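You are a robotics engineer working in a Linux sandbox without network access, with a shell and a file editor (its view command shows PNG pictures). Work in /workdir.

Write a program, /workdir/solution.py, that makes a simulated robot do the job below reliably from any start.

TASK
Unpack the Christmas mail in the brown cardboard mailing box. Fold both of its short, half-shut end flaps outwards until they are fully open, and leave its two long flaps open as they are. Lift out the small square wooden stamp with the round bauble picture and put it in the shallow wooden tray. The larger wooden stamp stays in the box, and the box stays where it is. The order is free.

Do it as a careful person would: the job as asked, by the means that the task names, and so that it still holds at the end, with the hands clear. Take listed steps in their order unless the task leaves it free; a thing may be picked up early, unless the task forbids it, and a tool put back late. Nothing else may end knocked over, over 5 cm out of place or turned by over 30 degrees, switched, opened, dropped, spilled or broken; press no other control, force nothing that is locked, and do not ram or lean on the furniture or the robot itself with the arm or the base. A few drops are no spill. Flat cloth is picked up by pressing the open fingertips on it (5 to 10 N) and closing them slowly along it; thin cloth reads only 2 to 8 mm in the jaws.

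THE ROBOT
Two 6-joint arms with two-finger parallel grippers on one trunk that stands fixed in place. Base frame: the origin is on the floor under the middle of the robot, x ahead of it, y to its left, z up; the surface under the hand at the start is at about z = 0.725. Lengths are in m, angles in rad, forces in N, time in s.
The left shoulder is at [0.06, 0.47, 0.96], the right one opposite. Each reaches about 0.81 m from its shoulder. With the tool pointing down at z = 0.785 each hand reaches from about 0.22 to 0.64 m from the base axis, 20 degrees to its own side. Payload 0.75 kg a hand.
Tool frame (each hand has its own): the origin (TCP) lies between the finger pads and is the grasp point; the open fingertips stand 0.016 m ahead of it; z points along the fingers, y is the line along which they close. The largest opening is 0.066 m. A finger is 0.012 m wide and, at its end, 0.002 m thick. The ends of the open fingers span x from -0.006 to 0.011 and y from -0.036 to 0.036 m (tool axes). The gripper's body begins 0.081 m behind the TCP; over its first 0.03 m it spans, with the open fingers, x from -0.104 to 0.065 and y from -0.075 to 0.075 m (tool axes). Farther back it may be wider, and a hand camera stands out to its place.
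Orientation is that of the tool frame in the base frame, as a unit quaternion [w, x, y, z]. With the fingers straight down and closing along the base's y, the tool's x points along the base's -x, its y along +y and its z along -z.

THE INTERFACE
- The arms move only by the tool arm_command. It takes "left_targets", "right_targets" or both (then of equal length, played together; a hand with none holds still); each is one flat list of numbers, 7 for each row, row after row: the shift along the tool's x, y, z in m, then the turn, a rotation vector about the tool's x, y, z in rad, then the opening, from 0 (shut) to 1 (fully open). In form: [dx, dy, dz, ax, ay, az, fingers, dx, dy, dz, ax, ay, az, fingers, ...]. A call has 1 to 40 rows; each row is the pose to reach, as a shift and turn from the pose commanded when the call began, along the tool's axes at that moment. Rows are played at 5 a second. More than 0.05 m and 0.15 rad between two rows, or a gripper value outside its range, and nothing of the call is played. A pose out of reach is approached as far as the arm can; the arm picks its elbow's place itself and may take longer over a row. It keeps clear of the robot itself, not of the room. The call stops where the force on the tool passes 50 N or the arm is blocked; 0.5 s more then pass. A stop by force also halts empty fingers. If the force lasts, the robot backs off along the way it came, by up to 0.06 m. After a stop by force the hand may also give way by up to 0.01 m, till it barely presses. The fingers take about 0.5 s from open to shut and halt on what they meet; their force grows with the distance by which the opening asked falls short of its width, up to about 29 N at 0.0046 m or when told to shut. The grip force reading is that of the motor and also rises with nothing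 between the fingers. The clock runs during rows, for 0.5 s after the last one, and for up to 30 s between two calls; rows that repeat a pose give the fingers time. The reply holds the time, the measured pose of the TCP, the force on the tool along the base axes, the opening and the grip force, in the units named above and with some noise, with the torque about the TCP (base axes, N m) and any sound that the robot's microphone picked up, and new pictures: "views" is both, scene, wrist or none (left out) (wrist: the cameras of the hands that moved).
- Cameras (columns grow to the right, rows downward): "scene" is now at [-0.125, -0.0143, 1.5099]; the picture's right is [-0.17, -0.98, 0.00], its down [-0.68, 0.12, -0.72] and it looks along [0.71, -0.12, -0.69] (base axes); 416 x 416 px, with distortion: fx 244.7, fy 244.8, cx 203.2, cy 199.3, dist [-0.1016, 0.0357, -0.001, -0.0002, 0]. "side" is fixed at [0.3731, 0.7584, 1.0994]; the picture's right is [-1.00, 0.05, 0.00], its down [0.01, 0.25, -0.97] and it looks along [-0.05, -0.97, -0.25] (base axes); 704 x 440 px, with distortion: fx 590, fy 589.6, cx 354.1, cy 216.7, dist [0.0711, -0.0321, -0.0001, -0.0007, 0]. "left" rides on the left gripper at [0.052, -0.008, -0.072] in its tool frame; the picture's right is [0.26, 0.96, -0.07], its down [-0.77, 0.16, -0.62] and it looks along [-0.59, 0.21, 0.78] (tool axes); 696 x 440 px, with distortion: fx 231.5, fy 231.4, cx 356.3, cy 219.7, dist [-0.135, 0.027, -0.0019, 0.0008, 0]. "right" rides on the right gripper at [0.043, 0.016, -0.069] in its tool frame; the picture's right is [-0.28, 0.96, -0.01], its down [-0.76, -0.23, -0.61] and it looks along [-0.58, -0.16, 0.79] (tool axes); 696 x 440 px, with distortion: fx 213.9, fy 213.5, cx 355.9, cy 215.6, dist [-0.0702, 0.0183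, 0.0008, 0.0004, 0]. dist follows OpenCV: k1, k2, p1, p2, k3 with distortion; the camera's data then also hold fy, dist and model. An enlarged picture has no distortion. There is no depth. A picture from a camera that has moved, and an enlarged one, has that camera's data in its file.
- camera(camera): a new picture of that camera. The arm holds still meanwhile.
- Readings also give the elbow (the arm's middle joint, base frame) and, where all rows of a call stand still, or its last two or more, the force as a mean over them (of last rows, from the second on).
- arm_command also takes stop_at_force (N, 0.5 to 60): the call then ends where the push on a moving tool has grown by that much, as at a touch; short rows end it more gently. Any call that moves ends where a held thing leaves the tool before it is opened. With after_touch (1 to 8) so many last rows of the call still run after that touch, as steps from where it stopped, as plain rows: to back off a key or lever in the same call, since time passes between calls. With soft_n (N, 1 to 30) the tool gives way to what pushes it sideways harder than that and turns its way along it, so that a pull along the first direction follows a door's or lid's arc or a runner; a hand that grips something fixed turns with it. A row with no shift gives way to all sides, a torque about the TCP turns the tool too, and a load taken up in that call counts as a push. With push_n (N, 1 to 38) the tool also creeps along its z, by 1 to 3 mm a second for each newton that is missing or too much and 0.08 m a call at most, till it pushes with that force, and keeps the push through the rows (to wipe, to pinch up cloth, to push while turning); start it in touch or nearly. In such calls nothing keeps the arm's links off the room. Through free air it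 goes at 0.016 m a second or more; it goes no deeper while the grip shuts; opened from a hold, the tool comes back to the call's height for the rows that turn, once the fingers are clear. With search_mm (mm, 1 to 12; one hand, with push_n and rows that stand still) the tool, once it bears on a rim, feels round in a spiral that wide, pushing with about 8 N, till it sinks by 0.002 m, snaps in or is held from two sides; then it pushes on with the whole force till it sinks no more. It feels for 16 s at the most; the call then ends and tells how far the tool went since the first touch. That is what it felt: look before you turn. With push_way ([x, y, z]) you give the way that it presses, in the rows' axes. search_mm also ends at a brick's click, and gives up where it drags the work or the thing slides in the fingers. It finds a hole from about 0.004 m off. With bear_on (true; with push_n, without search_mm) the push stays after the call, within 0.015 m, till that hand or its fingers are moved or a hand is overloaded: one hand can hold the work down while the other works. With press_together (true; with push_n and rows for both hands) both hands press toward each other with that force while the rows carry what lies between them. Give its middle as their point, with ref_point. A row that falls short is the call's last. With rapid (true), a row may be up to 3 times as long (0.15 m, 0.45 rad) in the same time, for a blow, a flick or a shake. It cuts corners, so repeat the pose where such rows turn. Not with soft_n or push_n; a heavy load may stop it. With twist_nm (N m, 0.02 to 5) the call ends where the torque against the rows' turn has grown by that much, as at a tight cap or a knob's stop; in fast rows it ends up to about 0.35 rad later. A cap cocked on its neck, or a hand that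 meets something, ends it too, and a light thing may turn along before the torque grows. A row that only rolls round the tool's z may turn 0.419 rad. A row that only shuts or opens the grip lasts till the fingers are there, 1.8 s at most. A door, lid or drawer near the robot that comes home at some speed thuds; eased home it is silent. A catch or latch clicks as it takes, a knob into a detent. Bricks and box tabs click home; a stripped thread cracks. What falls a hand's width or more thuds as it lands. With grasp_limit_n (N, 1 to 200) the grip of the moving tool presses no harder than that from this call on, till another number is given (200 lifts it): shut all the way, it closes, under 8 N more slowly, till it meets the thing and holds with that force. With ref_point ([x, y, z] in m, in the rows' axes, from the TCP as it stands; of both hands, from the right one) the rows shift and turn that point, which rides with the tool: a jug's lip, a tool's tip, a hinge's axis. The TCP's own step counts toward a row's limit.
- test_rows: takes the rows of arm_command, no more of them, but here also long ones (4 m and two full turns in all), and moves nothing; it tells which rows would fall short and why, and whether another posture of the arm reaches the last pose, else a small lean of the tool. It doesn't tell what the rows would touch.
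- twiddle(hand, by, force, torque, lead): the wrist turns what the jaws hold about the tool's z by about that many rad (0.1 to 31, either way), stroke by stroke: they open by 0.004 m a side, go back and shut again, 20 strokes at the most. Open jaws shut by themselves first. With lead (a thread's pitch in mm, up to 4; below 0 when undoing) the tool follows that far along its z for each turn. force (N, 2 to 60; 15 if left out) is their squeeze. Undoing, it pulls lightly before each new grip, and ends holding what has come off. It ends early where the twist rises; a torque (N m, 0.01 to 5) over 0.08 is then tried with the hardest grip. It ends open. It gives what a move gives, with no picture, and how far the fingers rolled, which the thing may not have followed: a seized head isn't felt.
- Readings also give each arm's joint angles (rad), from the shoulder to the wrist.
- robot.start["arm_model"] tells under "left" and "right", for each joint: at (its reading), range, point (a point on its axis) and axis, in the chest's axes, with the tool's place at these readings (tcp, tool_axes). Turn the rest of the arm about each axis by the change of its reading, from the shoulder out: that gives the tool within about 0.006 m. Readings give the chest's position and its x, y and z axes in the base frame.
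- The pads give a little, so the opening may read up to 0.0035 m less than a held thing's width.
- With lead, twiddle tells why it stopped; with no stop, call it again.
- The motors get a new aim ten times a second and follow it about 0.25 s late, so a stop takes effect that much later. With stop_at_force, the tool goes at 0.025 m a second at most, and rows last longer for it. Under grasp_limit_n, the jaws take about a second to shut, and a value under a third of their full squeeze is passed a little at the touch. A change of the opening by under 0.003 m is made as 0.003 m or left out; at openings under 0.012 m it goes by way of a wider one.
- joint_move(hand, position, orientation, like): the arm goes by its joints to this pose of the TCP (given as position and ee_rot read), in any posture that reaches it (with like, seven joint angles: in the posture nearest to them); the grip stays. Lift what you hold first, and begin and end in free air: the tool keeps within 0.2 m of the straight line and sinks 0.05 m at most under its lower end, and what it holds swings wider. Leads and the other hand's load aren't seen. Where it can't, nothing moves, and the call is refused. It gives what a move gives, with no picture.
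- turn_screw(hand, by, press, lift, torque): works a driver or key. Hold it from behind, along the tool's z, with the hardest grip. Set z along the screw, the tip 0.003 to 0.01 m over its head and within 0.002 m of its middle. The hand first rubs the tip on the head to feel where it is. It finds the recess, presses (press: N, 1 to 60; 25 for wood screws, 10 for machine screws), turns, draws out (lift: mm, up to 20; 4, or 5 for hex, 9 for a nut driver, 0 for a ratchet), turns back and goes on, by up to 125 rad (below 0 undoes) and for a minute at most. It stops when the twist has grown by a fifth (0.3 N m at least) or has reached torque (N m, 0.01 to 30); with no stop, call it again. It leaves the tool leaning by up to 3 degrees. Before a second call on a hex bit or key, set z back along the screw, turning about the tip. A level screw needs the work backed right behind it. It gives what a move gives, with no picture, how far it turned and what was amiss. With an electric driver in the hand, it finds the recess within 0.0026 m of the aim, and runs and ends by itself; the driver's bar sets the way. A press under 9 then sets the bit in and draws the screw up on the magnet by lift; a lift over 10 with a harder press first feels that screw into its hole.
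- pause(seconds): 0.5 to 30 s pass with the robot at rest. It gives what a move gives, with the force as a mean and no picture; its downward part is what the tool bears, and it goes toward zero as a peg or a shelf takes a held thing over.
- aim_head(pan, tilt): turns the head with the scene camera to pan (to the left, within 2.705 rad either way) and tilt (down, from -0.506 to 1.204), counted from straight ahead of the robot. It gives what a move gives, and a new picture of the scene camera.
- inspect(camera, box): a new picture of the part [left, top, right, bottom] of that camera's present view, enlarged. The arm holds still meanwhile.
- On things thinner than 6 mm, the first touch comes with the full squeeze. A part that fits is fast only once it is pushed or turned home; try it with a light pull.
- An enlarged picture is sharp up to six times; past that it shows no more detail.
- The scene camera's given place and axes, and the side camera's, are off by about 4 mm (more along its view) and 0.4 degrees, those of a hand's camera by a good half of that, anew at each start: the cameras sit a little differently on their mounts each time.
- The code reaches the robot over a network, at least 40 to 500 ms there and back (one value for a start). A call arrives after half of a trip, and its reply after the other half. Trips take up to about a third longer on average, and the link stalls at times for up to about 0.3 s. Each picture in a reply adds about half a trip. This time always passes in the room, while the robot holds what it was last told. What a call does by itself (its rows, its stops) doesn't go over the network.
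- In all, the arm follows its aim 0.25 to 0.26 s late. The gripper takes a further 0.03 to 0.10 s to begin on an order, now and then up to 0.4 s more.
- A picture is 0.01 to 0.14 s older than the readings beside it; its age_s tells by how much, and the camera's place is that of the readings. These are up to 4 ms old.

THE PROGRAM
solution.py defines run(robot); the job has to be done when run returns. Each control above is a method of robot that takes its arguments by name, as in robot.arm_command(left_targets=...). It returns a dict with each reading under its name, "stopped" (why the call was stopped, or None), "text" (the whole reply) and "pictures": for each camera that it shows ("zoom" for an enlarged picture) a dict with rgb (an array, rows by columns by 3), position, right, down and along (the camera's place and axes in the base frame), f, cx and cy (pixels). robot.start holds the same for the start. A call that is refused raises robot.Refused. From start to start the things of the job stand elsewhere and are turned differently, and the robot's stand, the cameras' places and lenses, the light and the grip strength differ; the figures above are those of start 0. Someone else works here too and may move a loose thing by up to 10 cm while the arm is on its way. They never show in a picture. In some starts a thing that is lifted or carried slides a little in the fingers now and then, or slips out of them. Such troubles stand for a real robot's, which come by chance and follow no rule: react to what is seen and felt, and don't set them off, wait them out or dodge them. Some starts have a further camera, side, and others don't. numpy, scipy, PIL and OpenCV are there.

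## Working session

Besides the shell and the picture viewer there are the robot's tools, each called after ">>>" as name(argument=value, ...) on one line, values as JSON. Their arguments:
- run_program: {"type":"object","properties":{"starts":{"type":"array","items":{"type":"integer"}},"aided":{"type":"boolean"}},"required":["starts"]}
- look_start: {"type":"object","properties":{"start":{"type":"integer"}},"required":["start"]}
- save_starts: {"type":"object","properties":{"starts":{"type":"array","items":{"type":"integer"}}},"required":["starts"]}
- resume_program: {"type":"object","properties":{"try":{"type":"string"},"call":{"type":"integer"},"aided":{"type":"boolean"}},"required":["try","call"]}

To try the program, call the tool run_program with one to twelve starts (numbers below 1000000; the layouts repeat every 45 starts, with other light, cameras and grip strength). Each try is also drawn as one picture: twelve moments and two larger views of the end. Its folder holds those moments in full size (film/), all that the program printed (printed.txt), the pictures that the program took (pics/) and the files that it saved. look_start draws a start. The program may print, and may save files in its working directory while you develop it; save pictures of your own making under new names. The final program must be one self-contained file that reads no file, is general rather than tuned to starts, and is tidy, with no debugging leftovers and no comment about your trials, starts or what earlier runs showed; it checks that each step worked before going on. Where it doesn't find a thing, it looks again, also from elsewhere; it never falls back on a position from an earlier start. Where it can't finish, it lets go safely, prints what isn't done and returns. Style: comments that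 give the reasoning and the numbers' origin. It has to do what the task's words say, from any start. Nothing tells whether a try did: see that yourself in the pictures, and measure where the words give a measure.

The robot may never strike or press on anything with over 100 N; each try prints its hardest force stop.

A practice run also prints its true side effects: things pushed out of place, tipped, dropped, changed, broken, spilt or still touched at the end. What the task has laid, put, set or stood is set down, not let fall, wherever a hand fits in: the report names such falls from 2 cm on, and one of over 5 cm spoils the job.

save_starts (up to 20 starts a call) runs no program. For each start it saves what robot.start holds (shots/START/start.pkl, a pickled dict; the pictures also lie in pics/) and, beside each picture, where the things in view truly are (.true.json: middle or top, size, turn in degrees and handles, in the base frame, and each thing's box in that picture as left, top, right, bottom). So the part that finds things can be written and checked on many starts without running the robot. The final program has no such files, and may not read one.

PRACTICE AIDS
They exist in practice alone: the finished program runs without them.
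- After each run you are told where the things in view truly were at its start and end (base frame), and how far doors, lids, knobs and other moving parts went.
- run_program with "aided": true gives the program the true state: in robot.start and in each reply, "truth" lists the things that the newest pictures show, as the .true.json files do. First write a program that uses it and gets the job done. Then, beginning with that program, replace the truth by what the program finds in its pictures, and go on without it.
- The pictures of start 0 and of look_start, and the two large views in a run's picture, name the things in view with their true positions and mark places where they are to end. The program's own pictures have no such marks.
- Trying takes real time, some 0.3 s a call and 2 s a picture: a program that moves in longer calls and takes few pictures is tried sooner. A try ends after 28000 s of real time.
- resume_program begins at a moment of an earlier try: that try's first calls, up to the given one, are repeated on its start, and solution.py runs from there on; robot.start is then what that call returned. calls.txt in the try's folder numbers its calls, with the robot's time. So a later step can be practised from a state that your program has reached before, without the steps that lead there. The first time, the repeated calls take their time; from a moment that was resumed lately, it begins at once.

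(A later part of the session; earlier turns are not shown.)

```bash
cd /workdir/dev; sed -n 330,640p p1_vision.py
```

```text
        # An edge shows where the ray that just misses it goes on for 5 mm or more.
        solids = np.array([*blocks, *others, *view.fingers()])
        far = np.linalg.norm(points - eye, axis=1)
        beyond = (first_hits(solids, eye, points + 0.0003 * out) - 1) * far
        pixels = view.project(points)
        normal = unit(view.project(points + 0.001 * along) - pixels)[:, ::-1] * [1, -1]
        outward = view.project(points + 0.001 * out) - pixels
        # Misses count in pixels, or close up in tenths of gap: the model is no truer than that.
        per_mm = np.sum(normal * outward, 1)
        normal *= np.copysign(np.clip(100 * gap * np.abs(per_mm), 1, 3), per_mm)[:, None]
        keep = ((beyond > 0.005) & ((points - eye) @ axes[:, 2] > 0.45 * far)
                & (sample(view.clear, pixels) > 0))
        shift, strength = self.search(pixels, normal, np.isinf(beyond), reach)
        self.index, self.local, self.normal = self.index[keep], self.local[keep], normal[keep]
        self.found, self.strength = (pixels + shift[:, None] * normal)[keep], strength[keep]

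    @staticmethod
    def outlines(blocks, eye, gap):
        """Points on the edges between a face that looks at the eye and one that does not."""
        index, local, along = [], [], []
        for number, part in enumerate(blocks):
            seen_from = np.linalg.solve(part[1:].T, eye - part[0])
            for k, a, b in itertools.product(range(3), (-1, 1), (-1, 1)):
                i, j = (k + 1) % 3, (k + 2) % 3
                count = int(2 * np.linalg.norm(part[1 + k]) / gap)
                if count >= 2 and (seen_from[i] * a > 1) != (seen_from[j] * b > 1):
                    line = np.zeros((count, 3))
                    line[:, i], line[:, j] = a, b
                    line[:, k] = (2 * np.arange(count) + 1) / count - 1
                    local.append(line)
                    index += [number] * count
                    along += [part[1 + k]] * count
        return np.array(index), np.vstack(local), unit(np.array(along))

    def search(self, pixels, normal, against_table, reach):
        """The best edge within reach pixels along each normal: its shift and strength (0-1)."""
        steps = np.arange(-reach - 1, reach + 1.01, 0.5)
        sideways = np.array([-2, 0, 2])[:, None] * (normal[:, ::-1] * [1, -1])[:, None, None]
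        grid = (pixels[:, None] + steps[:, None] * normal[:, None])[:, :, None] + sideways
        profile, clear = sample(self.view.tone, grid).mean(2), sample(self.view.clear, grid).min(2)
        slope = profile[:, 2:] - profile[:, :-2]
        # Against the table, blue rises and the inner side is brown, which rules out shadows.
        # Other edges may go either way.
        inside = sample(self.view.warmth, grid[:, 1:-1, 1] - 2.5 * normal[:, None])
        size = np.where(against_table[:, None],
                        1.5 * np.maximum(slope[..., 2], 0) * np.clip(inside / 0.15, 0, 1) ** 2,
                        np.linalg.norm(slope, axis=2))
        before, at, after, steps = size[:, :-2], size[:, 1:-1], size[:, 2:], steps[2:-2]
        peak = (at >= before) & (at > after) & (clear[:, :-4] * clear[:, 4:] > 0)
        best = np.arange(len(pixels)), (at * peak * np.exp(-(steps / reach) ** 2)).argmax(1)
        bend = np.minimum(before[best] - 2 * at[best] + after[best], -1e-6)
        fine = np.clip(0.25 * (before[best] - after[best]) / bend, -0.25, 0.25)
        # Grain alone gives slopes of up to about 0.15.
        return steps[best[1]] + fine, np.clip((at[best] - 0.15) / 0.5, 0, 1) * peak[best]

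    def points(self, blocks):
        parts = blocks[self.index]
        return parts[:, 0] + np.einsum("ni,nij->nj", self.local, parts[:, 1:])

    def misses(self, blocks):
        off = self.view.project(self.points(blocks)) - self.found
        return np.sum(off * self.normal, 1) / np.sum(self.normal ** 2, 1)


def agreement(blocks, view, others=(), gap=0.007):
    """The share of the visible outline that lies on an edge; under 30 points count for less."""
    edges = Edges(blocks, view, 3, others, gap)
    near = np.exp(-(edges.misses(blocks) / 1.5) ** 2)
    return float(np.sum(edges.strength * near) / max(len(near), 30))


def fit(things, views, free, reaches, others=(), gap=0.007):
    """Adjust things, in place, till their outlines lie on the pictures' edges.

    free lists (object, names of its numbers, how far each is likely to be off); reaches gives
    the search width in pixels for each round. Returns the agreement in the worst view.
    """
    unknowns = [(owner, name) for owner, names, _ in free for name in names.split()]
    stiffness = np.array([spread ** -2.0 for _, names, spread in free for _ in names.split()])

    def blocks_for(numbers):
        for (owner, name), number in zip(unknowns, numbers):
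            setattr(owner, name, float(number))
        return np.concatenate([thing.blocks() for thing in things])

    def misses_for(numbers):
        blocks = blocks_for(numbers)
        return np.concatenate([edges.misses(blocks) for edges in matches])

    values = first = np.array([getattr(owner, name) for owner, name in unknowns])
    for reach in reaches:
        matches = [Edges(blocks_for(values), view, reach, others, gap) for view in views]
        strength = np.concatenate([edges.strength for edges in matches])
        misses = misses_for(values)
        slopes = np.array([misses_for(values + 1e-5 * nudge) - misses
                           for nudge in np.eye(len(values))]) / 1e-5
        step = np.zeros(len(values))
        for share in (0.6, 0.3, 0.2, 0.2, 0.2):  # ever less patient with wrong matches
            left = (misses + step @ slopes) / max(0.8, share * reach)
            weights = strength / (1 + left ** 2) ** 2 / max(1, reach / 4) ** 2
            step = -np.linalg.solve((slopes * weights) @ slopes.T + np.diag(stiffness),
                                    slopes @ (weights * misses) + stiffness * (values - first))
        values = values + step
    return min(agreement(blocks_for(values), view, others, gap) for view in views)


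FINE = (5, 4, 3, 2, 2)
NEAR = (12, 9, 7) + FINE
WIDE = (24, 24, 16) + NEAR  # 24 pixels are 6 degrees in a hand camera


def brown_rectangles(view, area):
    """Up to three brown, oblong patches of the box's and tray's size on the plane of area."""
    step = 0.005
    grid = plane(area, 0.4, 0.7, step)
    brown = sample(view.brown, view.project(grid))
    best, shapes = np.full(brown.shape, -1.0), np.zeros(brown.shape + (2,))
    window = plane(Thing(0, 0, 0, 0), 0.3, 0.3, step)
    for length, yaw in itertools.product(0.24 * 1.1 ** np.arange(8), np.arange(-90, 90, 10) * DEG):
        shape = Container(0, 0, 0, yaw, length, 0.68 * length, 0)
        inside = shape.covers(window)
        rim = shape.covers(window, 0.02) & ~inside
        score = cv2.filter2D(brown, -1, inside / inside.sum() - rim / rim.sum(),
                             borderType=cv2.BORDER_CONSTANT)
        shapes[score > best] = length, yaw
        best = np.maximum(best, score)
    found = []
    while len(found) < 3 and best.max() > 0.4:
        at = np.unravel_index(best.argmax(), best.shape)
        length, yaw = shapes[at]
        found.append(Container(*grid[at], yaw, length, 0.68 * length, 0))
        best[found[-1].covers(grid, 0.05)] = -1
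    return found


def fit_shape(thing, view, reaches):
    """Fit place and size at a given table height, which one camera alone cannot tell."""
    return fit([thing], [view], [(thing, "x y length", 0.03), (thing, "yaw", 0.2),
                                 (thing, "width", 0.1 * thing.width),
                                 (thing, "height", 0.1 * thing.height)], reaches)


def fit_place(thing, view, reaches, other):
    return fit([thing], [view], [(thing, "x y", 0.02), (thing, "yaw", 0.1)], reaches, other.blocks())


def cover_brown(thing, view):
    """Shift, turn and scale a guess till its silhouette holds most brown and least else."""
    gain = 2 * view.brown - 1

    def changed(by):
        k = 1 + 3 * by[3]  # the factors 3 and 6 make all four move the rim about alike
        return replace(thing, x=thing.x + by[0], y=thing.y + by[1], yaw=thing.yaw + 6 * by[2],
                       length=k * thing.length, width=k * thing.width, height=k * thing.height)

    def loss(by):
        mask = np.zeros(gain.shape, np.uint8)
        for pixels in view.project(corners(changed(by).blocks())):
            cv2.fillConvexPoly(mask, cv2.convexHull(np.int32(16 * pixels)), 1, shift=4)
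        return -gain[mask > 0].sum()

    simplex = 0.02 * np.vstack([np.zeros(4), np.eye(4)])
    return changed(minimize(loss, simplex[0], method="Nelder-Mead", bounds=[(-0.08, 0.08)] * 4,
                            options={"initial_simplex": simplex, "maxfev": 150}).x)


def best_shape(guesses, view):
    guesses = [cover_brown(guess, view) for guess in guesses]
    scores = [fit_shape(guess, view, (7,) + FINE) for guess in guesses]
    return guesses[int(np.argmax(scores))] if scores and max(scores) > 0.7 else None


def find_box(view, patches, **flaps):
    """Seen from the head, the box with its flaps covers more table than it stands on."""
    guesses = []
    for patch, twist in itertools.product(patches, (-12 * DEG, 12 * DEG)):
        length = 0.87 * patch.length
        x, y, _ = patch.at_height(patch.z + 0.2 * length, view.eye).place
        guesses.append(Box(x, y, patch.z, patch.yaw + twist, length, 0.38 * length, 0.23 * length,
                           **flaps))
    return best_shape(guesses, view)


def find_tray(view, patches, box):
    guesses = []
    for patch, ratio in itertools.product(patches, (0.6, 0.72)):
        if np.isinf(first_hits(box.blocks(), view.eye, patch.place[None])):  # not the box's own
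            x, y, _ = patch.at_height(patch.z + 0.014, view.eye).place
            guesses.append(Tray(x, y, patch.z, patch.yaw, patch.length, ratio * patch.length, 0.025))
    return best_shape(guesses, view)


def measure_flaps(box, view):
    """Try every angle of each end flap, since a fit only finds what is near, then refine."""
    angles = np.arange(0, 181, 3) * DEG
    for name in ("left", "right"):
        scores = [agreement(replace(box, **{name: angle}).blocks(), view) for angle in angles]
        setattr(box, name, angles[np.argmax(scores)])
    return fit([box], [view], [(box, "x y", 0.003), (box, "yaw", 0.02),
                               (box, "left right", 3 * DEG)], FINE)


def rings(view, grid, radii):
    """The three best thin dark circles on a grid of 1 mm: (contrast, middle, radius)."""
    pixels = view.project(grid)
    light = np.log(cv2.GaussianBlur(sample(view.rgb[..., 0].copy(), pixels), (0, 0), 0.7) + 0.05)

    def shifted(image, by):
        return cv2.warpAffine(image, np.array([[1, 0, -by[1]], [0, 1, -by[0]]]),
                              image.shape[::-1], borderMode=cv2.BORDER_REPLICATE)

    spokes = [np.array([np.cos(a), np.sin(a)]) for a in np.arange(16) * np.pi / 8]
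    dips = [np.minimum(shifted(light, 2.5 * s), shifted(light, -2.5 * s)) - light for s in spokes]
    best, size = np.zeros_like(light), np.zeros_like(light)
    for radius in radii:
        around = np.sort([shifted(d, 1000 * radius * s) for d, s in zip(dips, spokes)], axis=0)
        score = around[3:6].mean(0)  # the bauble's cap and its wavy line spoil up to three spokes
        size[score > best] = radius
        best = np.maximum(best, score)
    best *= cv2.blur(sample(view.warmth, pixels), (15, 15)) > 0.1  # it is printed on wood
    found = []
    for _ in range(3):
        at = np.unravel_index(best.argmax(), best.shape)
        found.append((float(best[at]), grid[at], float(size[at])))
        best[np.linalg.norm(grid - grid[at], axis=2) < 0.01] = 0
    return found


def square_round(view, middle, radius):
    """The stamp's top face round a ring: the square whose inside differs most from outside."""
    along = np.linspace(-0.42, 0.42, 12)[:, None]
    normals = np.array([X, Y, -X, -Y])[:, None]
    border = normals / 2 + along * np.cross(Z, normals)
    best, best_contrast = None, -1.0
    for yaw, share in itertools.product(np.arange(0, 360, 4) * DEG, (0.96, 1.0, 1.04)):
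        side, axes = share * radius / Stamp.RING, turn(Z * yaw)
        stamp = Stamp(*(middle + Stamp.RING_SHIFT * side * axes[:, 0]), yaw, side)
        inner, outer = (sample(view.tone, view.project(stamp.place + (side * border + by * normals) @ axes.T))
                        for by in (-0.0015, 0.0015))
        contrast = np.sqrt(np.linalg.norm((inner - outer).mean(1), axis=1)).sum()
        if contrast > best_contrast:
            best, best_contrast = stamp, contrast
    return best


def bauble_likeness(view, stamp):
    """Correlation of the top face with a drawn bauble: ring, wavy line, cap and loop."""
    drawing = np.zeros((200, 200), np.float32)  # 200 pixels to the side, the cap downwards
    middle, radius = 100 - round(200 * Stamp.RING_SHIFT), round(200 * Stamp.RING)
    across = np.arange(-radius, radius)
    cv2.circle(drawing, (100, middle), radius, 1, 3)
    cv2.polylines(drawing, [np.int32(np.c_[100 + across, middle + 2 + 10 * np.cos(across / 11)])], False, 1, 3)
    cv2.rectangle(drawing, (88, middle + radius), (112, middle + radius + 20), 1, -1)
    cv2.circle(drawing, (100, middle + radius + 31), 11, 1, 3)
    drawing = cv2.resize(drawing, (50, 50), interpolation=cv2.INTER_AREA)[3:-3, 3:-3]
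    grid = plane(stamp, 0.4301 * stamp.side, 0.4301 * stamp.side, stamp.side / 50)
    seen = -sample(view.tone, view.project(grid))[..., 0]
    drawing, seen = (cv2.GaussianBlur(image, (0, 0), 1.2) - cv2.GaussianBlur(image, (0, 0), 4)
                     for image in (drawing, seen))
    return max(unit(np.rot90(drawing, k).ravel()) @ unit(seen.ravel()) for k in range(4))


def fit_stamp(stamp, views, others, spread):
    """Pale wood isn't browner than its shadow, so the table is put in as just another block."""
    table = block(stamp.place - 0.2 * Z, [2, 2, 0.01])
    return fit([stamp], views, [(stamp, "x y", 0.003), (stamp, "yaw", 0.1)]
               + [(stamp, *entry) for entry in spread.items()], (3, 3, 2, 2), [*others, table], 0.003)


def find_bauble(view, grid, others, side=None):
    """The wooden square with a ring on it, as it would lie on the grid's plane, or None."""
    low, high = (0.032, 0.064) if side is None else (0.8 * side, 1.2 * side)
    for contrast, middle, radius in rings(view, grid, np.arange(low, high, 0.0015) * Stamp.RING):
        if contrast > 0.01:
            stamp = square_round(view, middle, radius)
            fit_stamp(stamp, [view], others, {"side": 0.002})
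            if bauble_likeness(view, stamp) > 0.45:  # other round drawings reach about 0.25
                return stamp
    return None


def free_spots(grid, free, least, ample):
    """(Cost, point) every 14 mm of a 2 mm grid, where all is free for the least way round."""
    room = 0.002 * cv2.distanceTransform(np.pad(np.uint8(free), 1), cv2.DIST_L2, 5)[1:-1, 1:-1]
    grid, room = grid[::7, ::7], room[::7, ::7]
    return [(0.5 * max(ample - r, 0), p) for p, r in zip(grid[room > least], room[room > least])]


def tray_spots(view, tray, side):
    floor = replace(tray, z=tray.z + tray.BOARD)
    grid = plane(floor, tray.width / 2 - tray.BOARD, tray.length / 2 - tray.BOARD, 0.002)
    tone = cv2.GaussianBlur(sample(view.tone, view.project(grid)), (0, 0), 0.7)
    # The grain runs lengthwise, so along its length the bare floor hardly changes.
    change = np.linalg.norm(np.gradient(tone, axis=1), axis=2)
    taken = cv2.morphologyEx(np.uint8(change > 0.4), cv2.MORPH_OPEN, np.ones((2, 2), np.uint8))
    taken = cv2.morphologyEx(taken, cv2.MORPH_CLOSE, np.ones((1, 20), np.uint8))
    return free_spots(grid, taken == 0, 0.71 * side, 0.06)  # 0.71: half the stamp's diagonal


def table_spots(view, area, side):
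    """Bare table is pale and smooth; its edge shows as a step, whatever the floor's colour."""
    grid = plane(area, 0.2, 0.25, 0.002)
    pixels = view.project(grid)
    tone = cv2.GaussianBlur(sample(view.tone, pixels).mean(2), (0, 0), 1)
    free = (sample(view.bare, pixels) > 0.5) & (np.hypot(*np.gradient(tone)) < 0.15)
    return free_spots(grid, free, 0.71 * side, 0.05)
```

```bash
cd /workdir/dev; cat show.sh; cat res.py; python3 res.py 014; cat ../runs/014_start96/printed.txt | head -40; ./show.sh 014_start96 | cut -c1-220 | head -120
```

```text
#!/bin/bash
# compact log of a try
grep -v "fit [0-9]\|> advance\|> survey\|> plan_delivery\|> carry_stamp\|> stamp_\|> locate\|! advance\|! carry" /workdir/runs/$1/log.txt | if [ -z "$2" ]; then grep -v "< move"; else awk -v a=$2 -v b=$3 '$1>=a && $1<=b'; fi | sed 's/  */ /g; s/ None / /' | cut -c1-190
"""Summary of aided tries from their records."""
import sys,glob,pickle,numpy as np
for d in sorted(sum((glob.glob(f'/workdir/runs/{a}*') for a in sys.argv[1:]),[])):
    st,L=pickle.load(open(d+'/rec.pkl','rb')); A={};B={};mx=0
    for r in [st]+[r for _,_,r in L]:
        for t in r.get('truth') or []:
            if 'centre' in t:
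                A.setdefault(t['name'],t); B[t['name']]=t
                if t['name']=='mailing box': mx=max(mx,np.linalg.norm(np.subtract(t['centre'],A[t['name']]['centre'])))
    mv=lambda n:'%s%+.0f'%(np.round(1000*np.subtract(B[n]['centre'],A[n]['centre'])[:2]).astype(int).tolist(),B[n]['yaw']-A[n]['yaw'])
    print(d[14:],len(L),'box',mv('mailing box'),'max %.0f'%(mx*1e3),'ginger',mv('gingerbread stamp'),'tray',mv('wooden stamp tray'),[B['mailing box %s flap'%n]['now'] for n in ('left','right','front','back')],'tilt',B['bauble stamp']['tilt'])
014_start104 141 box [5, 6]-1 max 10 ginger [4, 4]+0 tray [0, 0]+0 [117.2, 121.3, 116.0, 99.0] tilt 0
014_start106 151 box [-2, 5]-1 max 5 ginger [1, 13]+0 tray [0, 0]+0 [126.8, 121.2, 116.2, 99.1] tilt 0
014_start108 160 box [0, -4]+0 max 5 ginger [1, -9]+1 tray [0, 0]+0 [129.4, 124.8, 116.1, 99.0] tilt 0
014_start11 168 box [5, -15]-1 max 16 ginger [5, -15]+0 tray [1, 1]+0 [117.2, 120.2, 116.0, 99.0] tilt 0
014_start116 147 box [0, -1]+0 max 1 ginger [0, -1]+0 tray [0, 0]+0 [120.3, 121.9, 116.2, 99.1] tilt 0
014_start120 138 box [2, 0]+1 max 5 ginger [3, -12]+1 tray [4, 1]+0 [119.2, 118.9, 116.2, 99.1] tilt 0
014_start93 212 box [0, 3]-1 max 8 ginger [2, 1]-1 tray [0, 0]+0 [119.9, 126.9, 116.2, 99.1] tilt 0
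014_start96 160 box [9, -9]+1 max 13 ginger [10, 1]+2 tray [1, 0]+0 [123.4, 120.7, 116.5, 99.2] tilt 0
014_start97 131 box [7, -2]-2 max 11 ginger [7, -3]-2 tray [4, 0]+0 [119.8, 130.1, 116.4, 99.1] tilt 0
014_start98 109 box [0, -2]+1 max 4 ginger [0, -2]+1 tray [0, 0]+0 [121.8, 117.9, 116.1, 99.0] tilt 0
Trying again: the right arm stopped: stopped in row 8 (right hand): the force on the tool passed its limit at 50 N (the readings are from after the stop); the commanded pose is now the measured one
Trying again: the tray may no longer be where it was
Done: both end flaps are open and the bauble stamp lies in the tray.
 2 > search_table . 0.000
 6 < confirm True 0.91 0.88 box(0.495 0.097 0.678 y-7.3 0.302 0.114 0.065 L30 R30 F115 B100)tray(0.394 -0.293 y-14.3 0.292 0.184 0.016) TRUE [30.0, 30.0] [0.48, 0.098, 0.733] -97.0 2s
 6 < search_table True 6s
 6 > measure_height .
 15 < measure_height box(0.484 0.095 0.693 y-7.3 0.296 0.112 0.065 L30 R30 F117 B98)off(3 10 -8|0.4 3.8 -0.9) TRUE [0.48, 0.098, 0.733] [0.701, 0.766] [0.297, 0.113, 0.065] [-97.0, 0] 18s
 15 > open_flap . left
 15 < flap plan(left 0.0160 [0.499 0.196 0.795] z[ 0.081 0.635 -0.769] []) 0s
 18 < look . off(1 8 -8|0.1 3.5 0.9)box 0.88 tray 0.00 2s
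 29 < grip left width 0.0043 at [0.501 0.209 0.783] 3s
 34 < grip left width 0.0659 at [0.503 0.259 0.78 ] 2s
 38 < confirm True 0.92 0.88 box(0.484 0.084 0.693 y-8.2 0.296 0.112 0.065 L127 R29 F117 B98)tray(0.384 -0.288 y-14.3 0.287 0.180 0.015) TRUE [123.3, 29.8] [0.48, 0.087, 0.733] -98.0 2s
 38 > open_flap . right
 38 < flap plan(left -0.0382 [ 0.459 -0.018 0.793] z[-0.083 -0.575 -0.814] []) 0s
 41 < look . off(8 10 -4|-1.5 4.6 -1.8)box 0.86 tray 0.67 2s
 50 < grip left width 0.0046 at [ 0.456 -0.031 0.786] 3s
 52 < grip left width 0.0659 at [ 0.457 -0.038 0.784] 1s
 56 < confirm True 0.91 0.88 box(0.484 0.085 0.693 y-8.2 0.296 0.112 0.065 L128 R57 F117 B98)tray(0.384 -0.288 y-14.3 0.287 0.180 0.015) TRUE [123.3, 55.5] [0.481, 0.088, 0.733] -98.0 2s
 56 > open_flap . right
 56 < flap plan(right 0.0077 [ 0.442 -0.043 0.798] z[ 0.118 -0.156 -0.981] []) 0s
 56 > calibrate . right
 62 < calibrate off(-5 -2 -8|4.0 1.4 -6.1) 14s
 65 < look . off(-2 -5 -8|4.7 2.4 -4.3)box 0.88 tray 0.78 2s
 71 < grip right width 0.0041 at [ 0.441 -0.048 0.795] 3s
 74 < grip right width 0.0659 at [ 0.437 -0.075 0.794] 5s
 78 < confirm True 0.89 0.88 box(0.493 0.086 0.693 y-5.9 0.296 0.112 0.065 L127 R121 F117 B98)tray(0.384 -0.284 y-14.3 0.293 0.179 0.016) TRUE [123.4, 120.6] [0.489, 0.089, 0.733] -96.0 2s
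 85 < stamp_in_box Stamp(0.494 0.088 0.734 y353.9 s0.0467) 8s
 85 < locate_stamp Stamp(0.494 0.088 0.734 y353.9 s0.0467) TRUE [0.489, 0.09, 0.735] [0.725, 0.745] [0.046, 0.046, 0.02] [-96.0, 0] 8s
 85 < plan_delivery plan(left 0.0153 [0.347 0.016 0.716] z[-0.07 0. -0.998] []) 2s
 85 > pick . plan(left 0.0169 [0.495 0.088 0.734] z[-0.069 0.007 -0.998] [-0.106 -0.07 0. 0. ])
 88 < look . off(3 10 -8|0.2 4.3 -0.7)box 0.90 tray 0.30 2s
 91 < sight_stamp Stamp(0.493 0.089 0.732 y353.7 s0.0466) TRUE [0.489, 0.09, 0.735] [0.725, 0.745] [0.046, 0.046, 0.02] [-96.0, 0] 0s
 94 < grip left width 0.0448 at [0.494 0.089 0.733] 2s
 95 > deliver . plan(left 0.0153 [0.347 0.016 0.716] z[-0.07 0. -0.998] [])
 97 > touch_down left
101 < touch_down [0.35 0.01 0.715] 6s
102 < grip left width 0.0608 at [0.349 0.01 0.714] 1s
104 < grip left width 0.0656 at [0.349 0.011 0.874] 1s
107 < confirm True 0.88 0.88 box(0.493 0.086 0.693 y-5.9 0.296 0.112 0.065 L128 R121 F117 B98)tray(0.384 -0.284 y-14.3 0.293 0.179 0.016) TRUE [123.4, 120.7] [0.489, 0.089, 0.733] -96.0 2s
109 < stamp_near Stamp(0.349 0.012 0.716 y0.7 s0.0453) 1s
109 < locate_stamp Stamp(0.349 0.012 0.716 y0.7 s0.0453) TRUE [0.348, 0.015, 0.711] [0.701, 0.721] [0.046, 0.046, 0.02] [-89.0, 0] 1s
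109 < plan_delivery plan(right -0.0068 [ 0.341 -0.274 0.723] z[ 0.139 0. -0.99 ] []) 2s
109 > pick . plan(right 0.0179 [0.346 0.012 0.716] z[ 0.139 0.002 -0.99 ] [0.012 0.14 0. 0. ])
112 < look . off(-3 -5 -4|4.5 3.6 -4.5)box 0.78 tray 0.76 2s
115 < sight_stamp Stamp(0.350 0.012 0.714 y2.4 s0.0457) TRUE [0.348, 0.015, 0.711] [0.701, 0.721] [0.046, 0.046, 0.02] [-89.0, 0] 0s
121 < grip right width 0.0448 at [0.348 0.014 0.713] 1s
122 > deliver . plan(right -0.0068 [ 0.341 -0.274 0.723] z[ 0.139 0. -0.99 ] [])
125 < look . off(-4 -3 -13|4.8 0.5 -6.8)box 0.83 tray 0.85 2s
126 > touch_down right
131 ! move Trouble('the right arm stopped: stopped in row 8 (right hand): the force on the tool passed its limit at 50 N (the readings are from after the stop); the commanded pose is now the
131 ! touch_down Trouble('the right arm stopped: stopped in row 8 (right hand): the force on the tool passed its limit at 50 N (the readings are from after the stop); the commanded pose is n
131 ! deliver Trouble('the right arm stopped: stopped in row 8 (right hand): the force on the tool passed its limit at 50 N (the readings are from after the stop); the commanded pose is now 
135 < confirm True 0.89 0.88 box(0.493 0.086 0.693 y-5.9 0.296 0.112 0.065 L127 R121 F117 B98)tray(0.384 -0.284 y-14.3 0.293 0.179 0.016) TRUE [123.4, 120.7] [0.489, 0.089, 0.733] -96.0 2s
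136 < plan_delivery plan(right -0.0043 [ 0.338 -0.345 0.723] z[ 0.139 0. -0.99 ] []) 2s
136 > deliver . plan(right -0.0043 [ 0.338 -0.345 0.723] z[ 0.139 0. -0.99 ] [])
139 ! look Trouble('the tray may no longer be where it was')
139 ! deliver Trouble('the tray may no longer be where it was')
142 < confirm True 0.88 0.88 box(0.493 0.086 0.693 y-5.9 0.296 0.112 0.065 L128 R121 F117 B98)tray(0.384 -0.284 y-14.3 0.293 0.179 0.016) TRUE [123.4, 120.7] [0.489, 0.089, 0.733] -96.0 2s
143 < plan_delivery plan(right -0.0034 [ 0.342 -0.331 0.723] z[ 0.139 0. -0.99 ] []) 2s
143 > deliver . plan(right -0.0034 [ 0.342 -0.331 0.723] z[ 0.139 0. -0.99 ] [])
146 < look . off(-4 -1 -8|4.6 1.1 -7.5)box 0.84 tray 0.42 2s
147 > touch_down right
152 < touch_down [ 0.348 -0.328 0.719] 11s
153 < grip right width 0.0608 at [ 0.349 -0.328 0.719] 1s
155 < grip right width 0.0659 at [ 0.347 -0.327 0.875] 1s
158 < confirm True 0.88 0.88 box(0.493 0.086 0.693 y-5.9 0.296 0.112 0.065 L128 R121 F117 B98)tray(0.385 -0.283 y-14.3 0.293 0.179 0.016) TRUE [123.4, 120.7] [0.489, 0.089, 0.733] -96.0 2s
160 < stamp_near Stamp(0.353 -0.331 0.722 y-0.7 s0.0456) 1s
160 < locate_stamp Stamp(0.353 -0.331 0.722 y-0.7 s0.0456) TRUE [0.354, -0.33, 0.717] [0.706, 0.727] [0.046, 0.046, 0.02] [-90.0, 0] 1s
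```

```bash
cd /workdir/dev; ./show.sh 014_start96 122 156 | cut -c1-150; python3 - <<'E'
import pickle,numpy as np
np.set_printoptions(suppress=True,precision=3,linewidth=200)
st,L=pickle.load(open('/workdir/runs/014_start96/rec.pkl','rb'))
for i in list(range(124,132))+list(range(146,153)):
    n,k,r=L[i]
    if n=='arm_command':
        rows=np.reshape(k['right_targets'],(-1,7))
        print(i+1,len(rows),rows[-1],r['right_position'],r['right_force'],r['right_joint angles'])
E
```

```text
122 < move right [0.348 0.012 0.871] err [-0. -1. -2.] [123.4, 120.7] [[0.489, 0.089, 0.733], -96.0, 0] 4s
122 > deliver . plan(right -0.0068 [ 0.341 -0.274 0.723] z[ 0.139 0. -0.99 ] [])
123 < move right [ 0.341 -0.274 0.871] err [2. 2. 6.] [123.4, 120.7] [[0.489, 0.089, 0.733], -96.0, 0] 4s
125 < look . off(-4 -3 -13|4.8 0.5 -6.8)box 0.83 tray 0.85 2s
126 < move right [ 0.341 -0.274 0.739] err [-3. -3. -3.] [123.4, 120.7] [[0.489, 0.089, 0.733], -96.0, 0] 4s
126 > touch_down right
127 < move right [ 0.338 -0.277 0.727] err [1. 0. 0.] [123.4, 120.7] [[0.489, 0.089, 0.733], -96.0, 0] 2s
128 < move right [ 0.339 -0.276 0.72 ] err [ 0. -0. 0.] [123.4, 120.7] [[0.489, 0.089, 0.733], -96.0, 0] 2s
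129 < move right [ 0.339 -0.277 0.712] err [1. 1. 0.] [123.4, 120.7] [[0.489, 0.089, 0.733], -96.0, 0] 2s
130 < move right [ 0.34 -0.276 0.704] err [3. 2. 7.] [123.4, 120.7] [[0.489, 0.089, 0.733], -96.0, 0] 2s
131 ! move Trouble('the right arm stopped: stopped in row 8 (right hand): the force on the tool passed its limit at 50 N (the readings are from after 
131 ! touch_down Trouble('the right arm stopped: stopped in row 8 (right hand): the force on the tool passed its limit at 50 N (the readings are from 
131 ! deliver Trouble('the right arm stopped: stopped in row 8 (right hand): the force on the tool passed its limit at 50 N (the readings are from aft
132 < move right [ 0.343 -0.273 0.871] err [-0. 0. 5.] [123.4, 120.7] [[0.489, 0.089, 0.733], -96.0, 0] 4s
133 < move right [ 0.32 -0.517 1.1 ] err [ 1. 0. -3.] [123.4, 120.7] [[0.489, 0.089, 0.733], -96.0, 0] 5s
135 < confirm True 0.89 0.88 box(0.493 0.086 0.693 y-5.9 0.296 0.112 0.065 L127 R121 F117 B98)tray(0.384 -0.284 y-14.3 0.293 0.179 0.016) TRUE [123.4,
136 < plan_delivery plan(right -0.0043 [ 0.338 -0.345 0.723] z[ 0.139 0. -0.99 ] []) 2s
136 > deliver . plan(right -0.0043 [ 0.338 -0.345 0.723] z[ 0.139 0. -0.99 ] [])
137 < move right [ 0.338 -0.345 0.871] err [-1. -2. 0.] [123.4, 120.7] [[0.489, 0.089, 0.733], -96.0, 0] 6s
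139 ! look Trouble('the tray may no longer be where it was')
139 ! deliver Trouble('the tray may no longer be where it was')
140 < move right [ 0.32 -0.517 1.1 ] err [-1. 1. -1.] [123.4, 120.7] [[0.489, 0.089, 0.733], -96.0, 0] 4s
142 < confirm True 0.88 0.88 box(0.493 0.086 0.693 y-5.9 0.296 0.112 0.065 L128 R121 F117 B98)tray(0.384 -0.284 y-14.3 0.293 0.179 0.016) TRUE [123.4,
143 < plan_delivery plan(right -0.0034 [ 0.342 -0.331 0.723] z[ 0.139 0. -0.99 ] []) 2s
143 > deliver . plan(right -0.0034 [ 0.342 -0.331 0.723] z[ 0.139 0. -0.99 ] [])
144 < move right [ 0.342 -0.331 0.871] err [ 1. -2. 2.] [123.4, 120.7] [[0.489, 0.089, 0.733], -96.0, 0] 5s
146 < look . off(-4 -1 -8|4.6 1.1 -7.5)box 0.84 tray 0.42 2s
147 < move right [ 0.342 -0.331 0.739] err [-1. 0. -2.] [123.4, 120.7] [[0.489, 0.089, 0.733], -96.0, 0] 4s
147 > touch_down right
148 < move right [ 0.341 -0.331 0.729] err [-0. -0. 0.] [123.4, 120.7] [[0.489, 0.089, 0.733], -96.0, 0] 2s
149 < move right [ 0.34 -0.332 0.721] err [1. 0. 1.] [123.4, 120.7] [[0.489, 0.089, 0.733], -96.0, 0] 2s
150 < move right [ 0.341 -0.332 0.714] err [5. 3. 6.] [123.4, 120.7] [[0.489, 0.089, 0.733], -96.0, 0] 2s
151 < move right [ 0.345 -0.329 0.712] err [2. 1. 7.] [123.4, 120.7] [[0.489, 0.089, 0.733], -96.0, 0] 3s
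152 < move right [ 0.347 -0.328 0.719] err [0. 0. 0.] [123.4, 120.7] [[0.489, 0.089, 0.733], -96.0, 0] 2s
152 < touch_down [ 0.348 -0.328 0.719] 11s
153 < grip right width 0.0608 at [ 0.349 -0.328 0.719] 1s
154 < move right [ 0.349 -0.328 0.871] err [-2. 0. 3.] [123.4, 120.7] [[0.489, 0.089, 0.733], -96.0, 0] 3s
155 < grip right width 0.0659 at [ 0.347 -0.327 0.875] 1s
156 < move right [ 0.32 -0.517 1.1 ] err [ 1. 0. -6.] [123.4, 120.7] [[0.489, 0.089, 0.733], -96.0, 0] 3s
126 21 [ 0.033  0.003  0.137  0.027  0.09  -0.046  0.   ] [0.3427, -0.2735, 0.7484] [-7.2, -5.5, 6.1] [0.691, 0.442, 0.0, 2.178, -0.312, 0.483, 0.84]
127 6 [ 0.001  0.001  0.008 -0.    -0.    -0.     0.   ] [0.3433, -0.2731, 0.7407] [-7.5, -4.5, 6.4] [0.691, 0.466, 0.0, 2.175, -0.326, 0.464, 0.853]
128 6 [ 0.001  0.001  0.008 -0.     0.    -0.     0.   ] [0.3435, -0.2733, 0.7327] [-7.3, -5.6, 6.4] [0.691, 0.492, 0.0, 2.171, -0.342, 0.443, 0.873]
129 6 [ 0.001  0.001  0.008 -0.     0.    -0.     0.   ] [0.3442, -0.2727, 0.725] [-5.2, -4.0, 7.2] [0.691, 0.517, 0.0, 2.166, -0.358, 0.422, 0.888]
130 6 [ 0.001  0.001  0.008 -0.     0.002 -0.     0.   ] [0.3472, -0.2706, 0.7241] [-10.0, -6.8, 24.7] [0.691, 0.522, 0.0, 2.164, -0.379, 0.407, 0.909]
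131 8 [ 0.002  0.     0.008  0.008  0.02  -0.002  0.   ] [0.3477, -0.27, 0.7241] [-5.5, -3.2, 4.2] [0.691, 0.525, 0.0, 2.154, -0.365, 0.422, 0.894]
132 21 [-0.027 -0.014 -0.171 -0.022 -0.033  0.007  0.   ] [0.3476, -0.2696, 0.8891] [-0.7, 1.4, -10.0] [0.693, 0.084, 0.0, 2.082, -0.187, 0.902, 0.675]
147 16 [ 0.016  0.014  0.136 -0.017 -0.018  0.     0.   ] [0.3451, -0.3299, 0.7447] [-7.5, -3.5, 6.1] [0.539, 0.394, 0.0, 2.314, -0.389, 0.354, 0.764]
148 6 [ 0.001  0.001  0.008 -0.     0.    -0.     0.   ] [0.3447, -0.3302, 0.7371] [-6.5, -2.9, 6.4] [0.539, 0.421, 0.0, 2.314, -0.419, 0.33, 0.794]
149 6 [ 0.001  0.001  0.008 -0.     0.002 -0.     0.   ] [0.3452, -0.3302, 0.7299] [-8.1, -4.4, 9.4] [0.539, 0.445, 0.0, 2.313, -0.45, 0.307, 0.831]
150 6 [ 0.002  0.002  0.008  0.001  0.002 -0.004  0.   ] [0.3497, -0.3277, 0.7274] [-12.3, -7.3, 25.0] [0.541, 0.461, 0.0, 2.299, -0.482, 0.298, 0.864]
151 8 [ 0.001 -0.     0.008  0.003  0.015 -0.001  0.   ] [0.3518, -0.3264, 0.7266] [-19.9, -9.2, 42.7] [0.539, 0.466, 0.0, 2.293, -0.487, 0.291, 0.864]
152 6 [-0.009  0.002 -0.013 -0.012 -0.036  0.004  0.   ] [0.3522, -0.3261, 0.7266] [-8.3, -2.5, 7.7] [0.538, 0.466, 0.0, 2.292, -0.475, 0.291, 0.85]
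153 4 [0.    0.    0.    0.    0.    0.    0.921] [0.3534, -0.3261, 0.7269] [-1.5, 0.4, 4.4] [0.538, 0.466, 0.0, 2.292, -0.489, 0.288, 0.862]
```

```bash
cd /workdir/dev; cat ../runs/014_start93/printed.txt | cut -c1-250; ./show.sh 014_start93 | cut -c1-170 | sed -n 20,90p
```

```text
Trying again: the left arm stopped: stopped in row 12 (left hand): the held thing left the tool; the commanded pose is now the measured one
Trying again: the left arm stopped: stopped in row 12 (left hand): the held thing left the tool; the commanded pose is now the measured one
Trying again: the left arm stopped: stopped in row 12 (left hand): the held thing left the tool; the commanded pose is now the measured one
Trying again: the left arm stopped: stopped in row 12 (left hand): the held thing left the tool; the commanded pose is now the measured one
Trying again: the tray may no longer be where it was
Done: both end flaps are open and the bauble stamp lies in the tray.
 49 > open_flap . left
 49 < flap plan(left 0.0180 [0.467 0.296 0.923] z[-0.041 0.642 -0.766] []) 0s
 52 < look . off(0 -4 -4|-2.8 0.5 -1.9)box 0.95 tray 0.00 2s
 61 ! grip Trouble('the left arm stopped: stopped in row 12 (left hand): the held thing left the tool; the commanded pose is now the measured one')
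 62 < grip left width 0.0659 at [0.466 0.312 0.903] 2s
 62 ! open_flap Trouble('the left arm stopped: stopped in row 12 (left hand): the held thing left the tool; the commanded pose is now the measured one')
 66 < confirm True 0.95 0.94 box(0.472 0.178 0.802 y3.6 0.326 0.124 0.075 L41 R29 F117 B98)tray(0.391 -0.190 y-47.0 0.292 0.231 0.022) TRUE [41.1, 29.9] [0.471, 0.184, 0.
 66 > open_flap . left
 66 < flap plan(left 0.0183 [0.467 0.297 0.924] z[-0.04 0.632 -0.774] []) 0s
 69 < look . off(0 -4 -4|-2.9 0.4 -1.9)box 0.88 tray 0.00 2s
 78 ! grip Trouble('the left arm stopped: stopped in row 12 (left hand): the held thing left the tool; the commanded pose is now the measured one')
 79 < grip left width 0.0659 at [0.466 0.309 0.904] 1s
 79 ! open_flap Trouble('the left arm stopped: stopped in row 12 (left hand): the held thing left the tool; the commanded pose is now the measured one')
 83 < confirm True 0.95 0.94 box(0.473 0.178 0.802 y3.6 0.326 0.124 0.075 L39 R29 F117 B98)tray(0.391 -0.190 y-47.0 0.292 0.231 0.022) TRUE [39.5, 29.8] [0.472, 0.184, 0.
 83 > open_flap . left
 83 < flap plan(left 0.0181 [0.467 0.295 0.923] z[-0.04 0.642 -0.766] []) 0s
 86 < look . off(0 -4 -4|-2.8 0.5 -1.9)box 0.90 tray 0.00 2s
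 94 < grip left width 0.0057 at [0.466 0.308 0.904] 3s
 99 < grip left width 0.0659 at [0.464 0.361 0.91 ] 2s
103 < confirm True 0.93 0.93 box(0.477 0.173 0.802 y2.4 0.326 0.124 0.075 L124 R28 F117 B98)tray(0.391 -0.190 y-46.9 0.292 0.231 0.022) TRUE [119.8, 29.7] [0.476, 0.179, 
103 > open_flap . right
103 < flap plan(left -0.0315 [0.493 0.062 0.915] z[ 0.166 -0.63 -0.759] []) 0s
106 < look . off(2 -4 3|-1.6 -3.9 1.1)box 0.74 tray 0.80 2s
115 < grip left width 0.0042 at [0.494 0.044 0.904] 2s
117 < grip left width 0.0657 at [0.495 0.03 0.909] 2s
121 < confirm True 0.92 0.94 box(0.476 0.173 0.802 y2.3 0.326 0.124 0.075 L124 R69 F117 B98)tray(0.391 -0.190 y-47.0 0.292 0.231 0.022) TRUE [119.9, 67.3] [0.475, 0.179, 
121 > open_flap . right
121 < flap plan(right 0.0020 [0.454 0.014 0.919] z[ 0.404 0.077 -0.911] []) 0s
121 > calibrate . right
127 < calibrate off(1 3 1|-3.2 -7.0 0.5) 15s
130 < look . off(-1 4 -1|-2.6 -8.0 0.6)box 0.87 tray 0.92 2s
138 < grip right width 0.0050 at [0.456 0.012 0.918] 3s
141 < grip right width 0.0655 at [ 0.454 -0.01 0.91 ] 1s
145 < confirm True 0.90 0.94 box(0.471 0.182 0.802 y2.4 0.326 0.124 0.075 L124 R128 F117 B98)tray(0.389 -0.191 y-47.0 0.287 0.231 0.021) TRUE [119.9, 126.9] [0.47, 0.188,
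152 < stamp_in_box Stamp(0.474 0.181 0.851 y1.7 s0.0512) 7s
152 < locate_stamp Stamp(0.474 0.181 0.851 y1.7 s0.0512) TRUE [0.472, 0.187, 0.841] [0.828, 0.854] [0.05, 0.05, 0.025] [-88.0, 0] 7s
152 < plan_delivery plan(left 0.0194 [0.277 0.001 0.825] z[-0.06 0.035 -0.998] []) 0s
152 > pick . plan(left 0.0180 [0.475 0.181 0.851] z[-0.07 -0.002 -0.998] [ 0.029 -0.07 0. 0. ])
155 < look . off(3 -6 -2|-3.5 -0.6 -1.4)box 0.88 tray 0.21 2s
158 < sight_stamp Stamp(0.474 0.182 0.850 y1.6 s0.0511) TRUE [0.472, 0.187, 0.841] [0.828, 0.854] [0.05, 0.05, 0.025] [-88.0, 0] 0s
162 < grip left width 0.0489 at [0.475 0.181 0.853] 2s
163 > deliver . plan(left 0.0194 [0.277 0.001 0.825] z[-0.06 0.035 -0.998] [])
165 > touch_down left
170 < touch_down [0.279 0. 0.822] 8s
171 < grip left width 0.0651 at [0.279 0.001 0.821] 1s
173 < grip left width 0.0651 at [0.278 0. 0.994] 1s
176 < confirm True 0.91 0.95 box(0.471 0.182 0.802 y2.3 0.326 0.124 0.075 L124 R128 F117 B98)tray(0.389 -0.191 y-47.0 0.287 0.231 0.021) TRUE [119.9, 126.9] [0.47, 0.188,
178 < stamp_near Stamp(0.275 -0.007 0.825 y330.6 s0.0498) 0s
178 < locate_stamp Stamp(0.275 -0.007 0.825 y330.6 s0.0498) TRUE [0.273, -0.002, 0.812] [0.799, 0.824] [0.05, 0.05, 0.025] [-120.0, 0] 0s
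178 < plan_delivery plan(right 0.0030 [ 0.364 -0.161 0.832] z[ 0. 0. -1.] []) 2s
178 > pick . plan(right 0.0190 [ 0.275 -0.007 0.825] z[ 0. 0. -1.] [-0.512 0. 0. 0. ])
181 < look . off(2 -1 -5|-2.3 -6.6 0.7)box 0.97 tray 0.92 2s
184 < sight_stamp Stamp(0.274 -0.007 0.825 y328.8 s0.0499) TRUE [0.273, -0.002, 0.812] [0.799, 0.824] [0.05, 0.05, 0.025] [-120.0, 0] 0s
187 < grip right width 0.0489 at [ 0.273 -0.007 0.825] 1s
188 > deliver . plan(right 0.0030 [ 0.364 -0.161 0.832] z[ 0. 0. -1.] [])
191 ! look Trouble('the tray may no longer be where it was')
191 ! deliver Trouble('the tray may no longer be where it was')
194 < confirm True 0.90 0.95 box(0.471 0.182 0.802 y2.4 0.326 0.124 0.075 L124 R128 F117 B98)tray(0.389 -0.191 y-47.0 0.287 0.231 0.021) TRUE [119.9, 126.9] [0.47, 0.188,
195 < plan_delivery plan(right 0.0030 [ 0.364 -0.161 0.832] z[ 0. 0. -1.] []) 2s
195 > deliver . plan(right 0.0030 [ 0.364 -0.161 0.832] z[ 0. 0. -1.] [])
198 < look . off(-0 7 -7|-5.7 -7.4 0.3)box 0.78 tray 0.47 2s
199 > touch_down right
204 < touch_down [ 0.366 -0.159 0.827] 10s
205 < grip right width 0.0651 at [ 0.366 -0.159 0.827] 1s
207 < grip right width 0.0651 at [ 0.365 -0.16 1. ] 1s
210 < confirm True 0.91 0.95 box(0.471 0.182 0.802 y2.3 0.326 0.124 0.075 L124 R128 F117 B98)tray(0.389 -0.191 y-47.0 0.287 0.231 0.021) TRUE [119.9, 126.9] [0.47, 0.188,
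212 < stamp_near Stamp(0.371 -0.167 0.831 y2.4 s0.0501) 1s
212 < locate_stamp Stamp(0.371 -0.167 0.831 y2.4 s0.0501) TRUE [0.367, -0.163, 0.819] [0.806, 0.831] [0.05, 0.05, 0.025] [-88.0, 0] 1s
```

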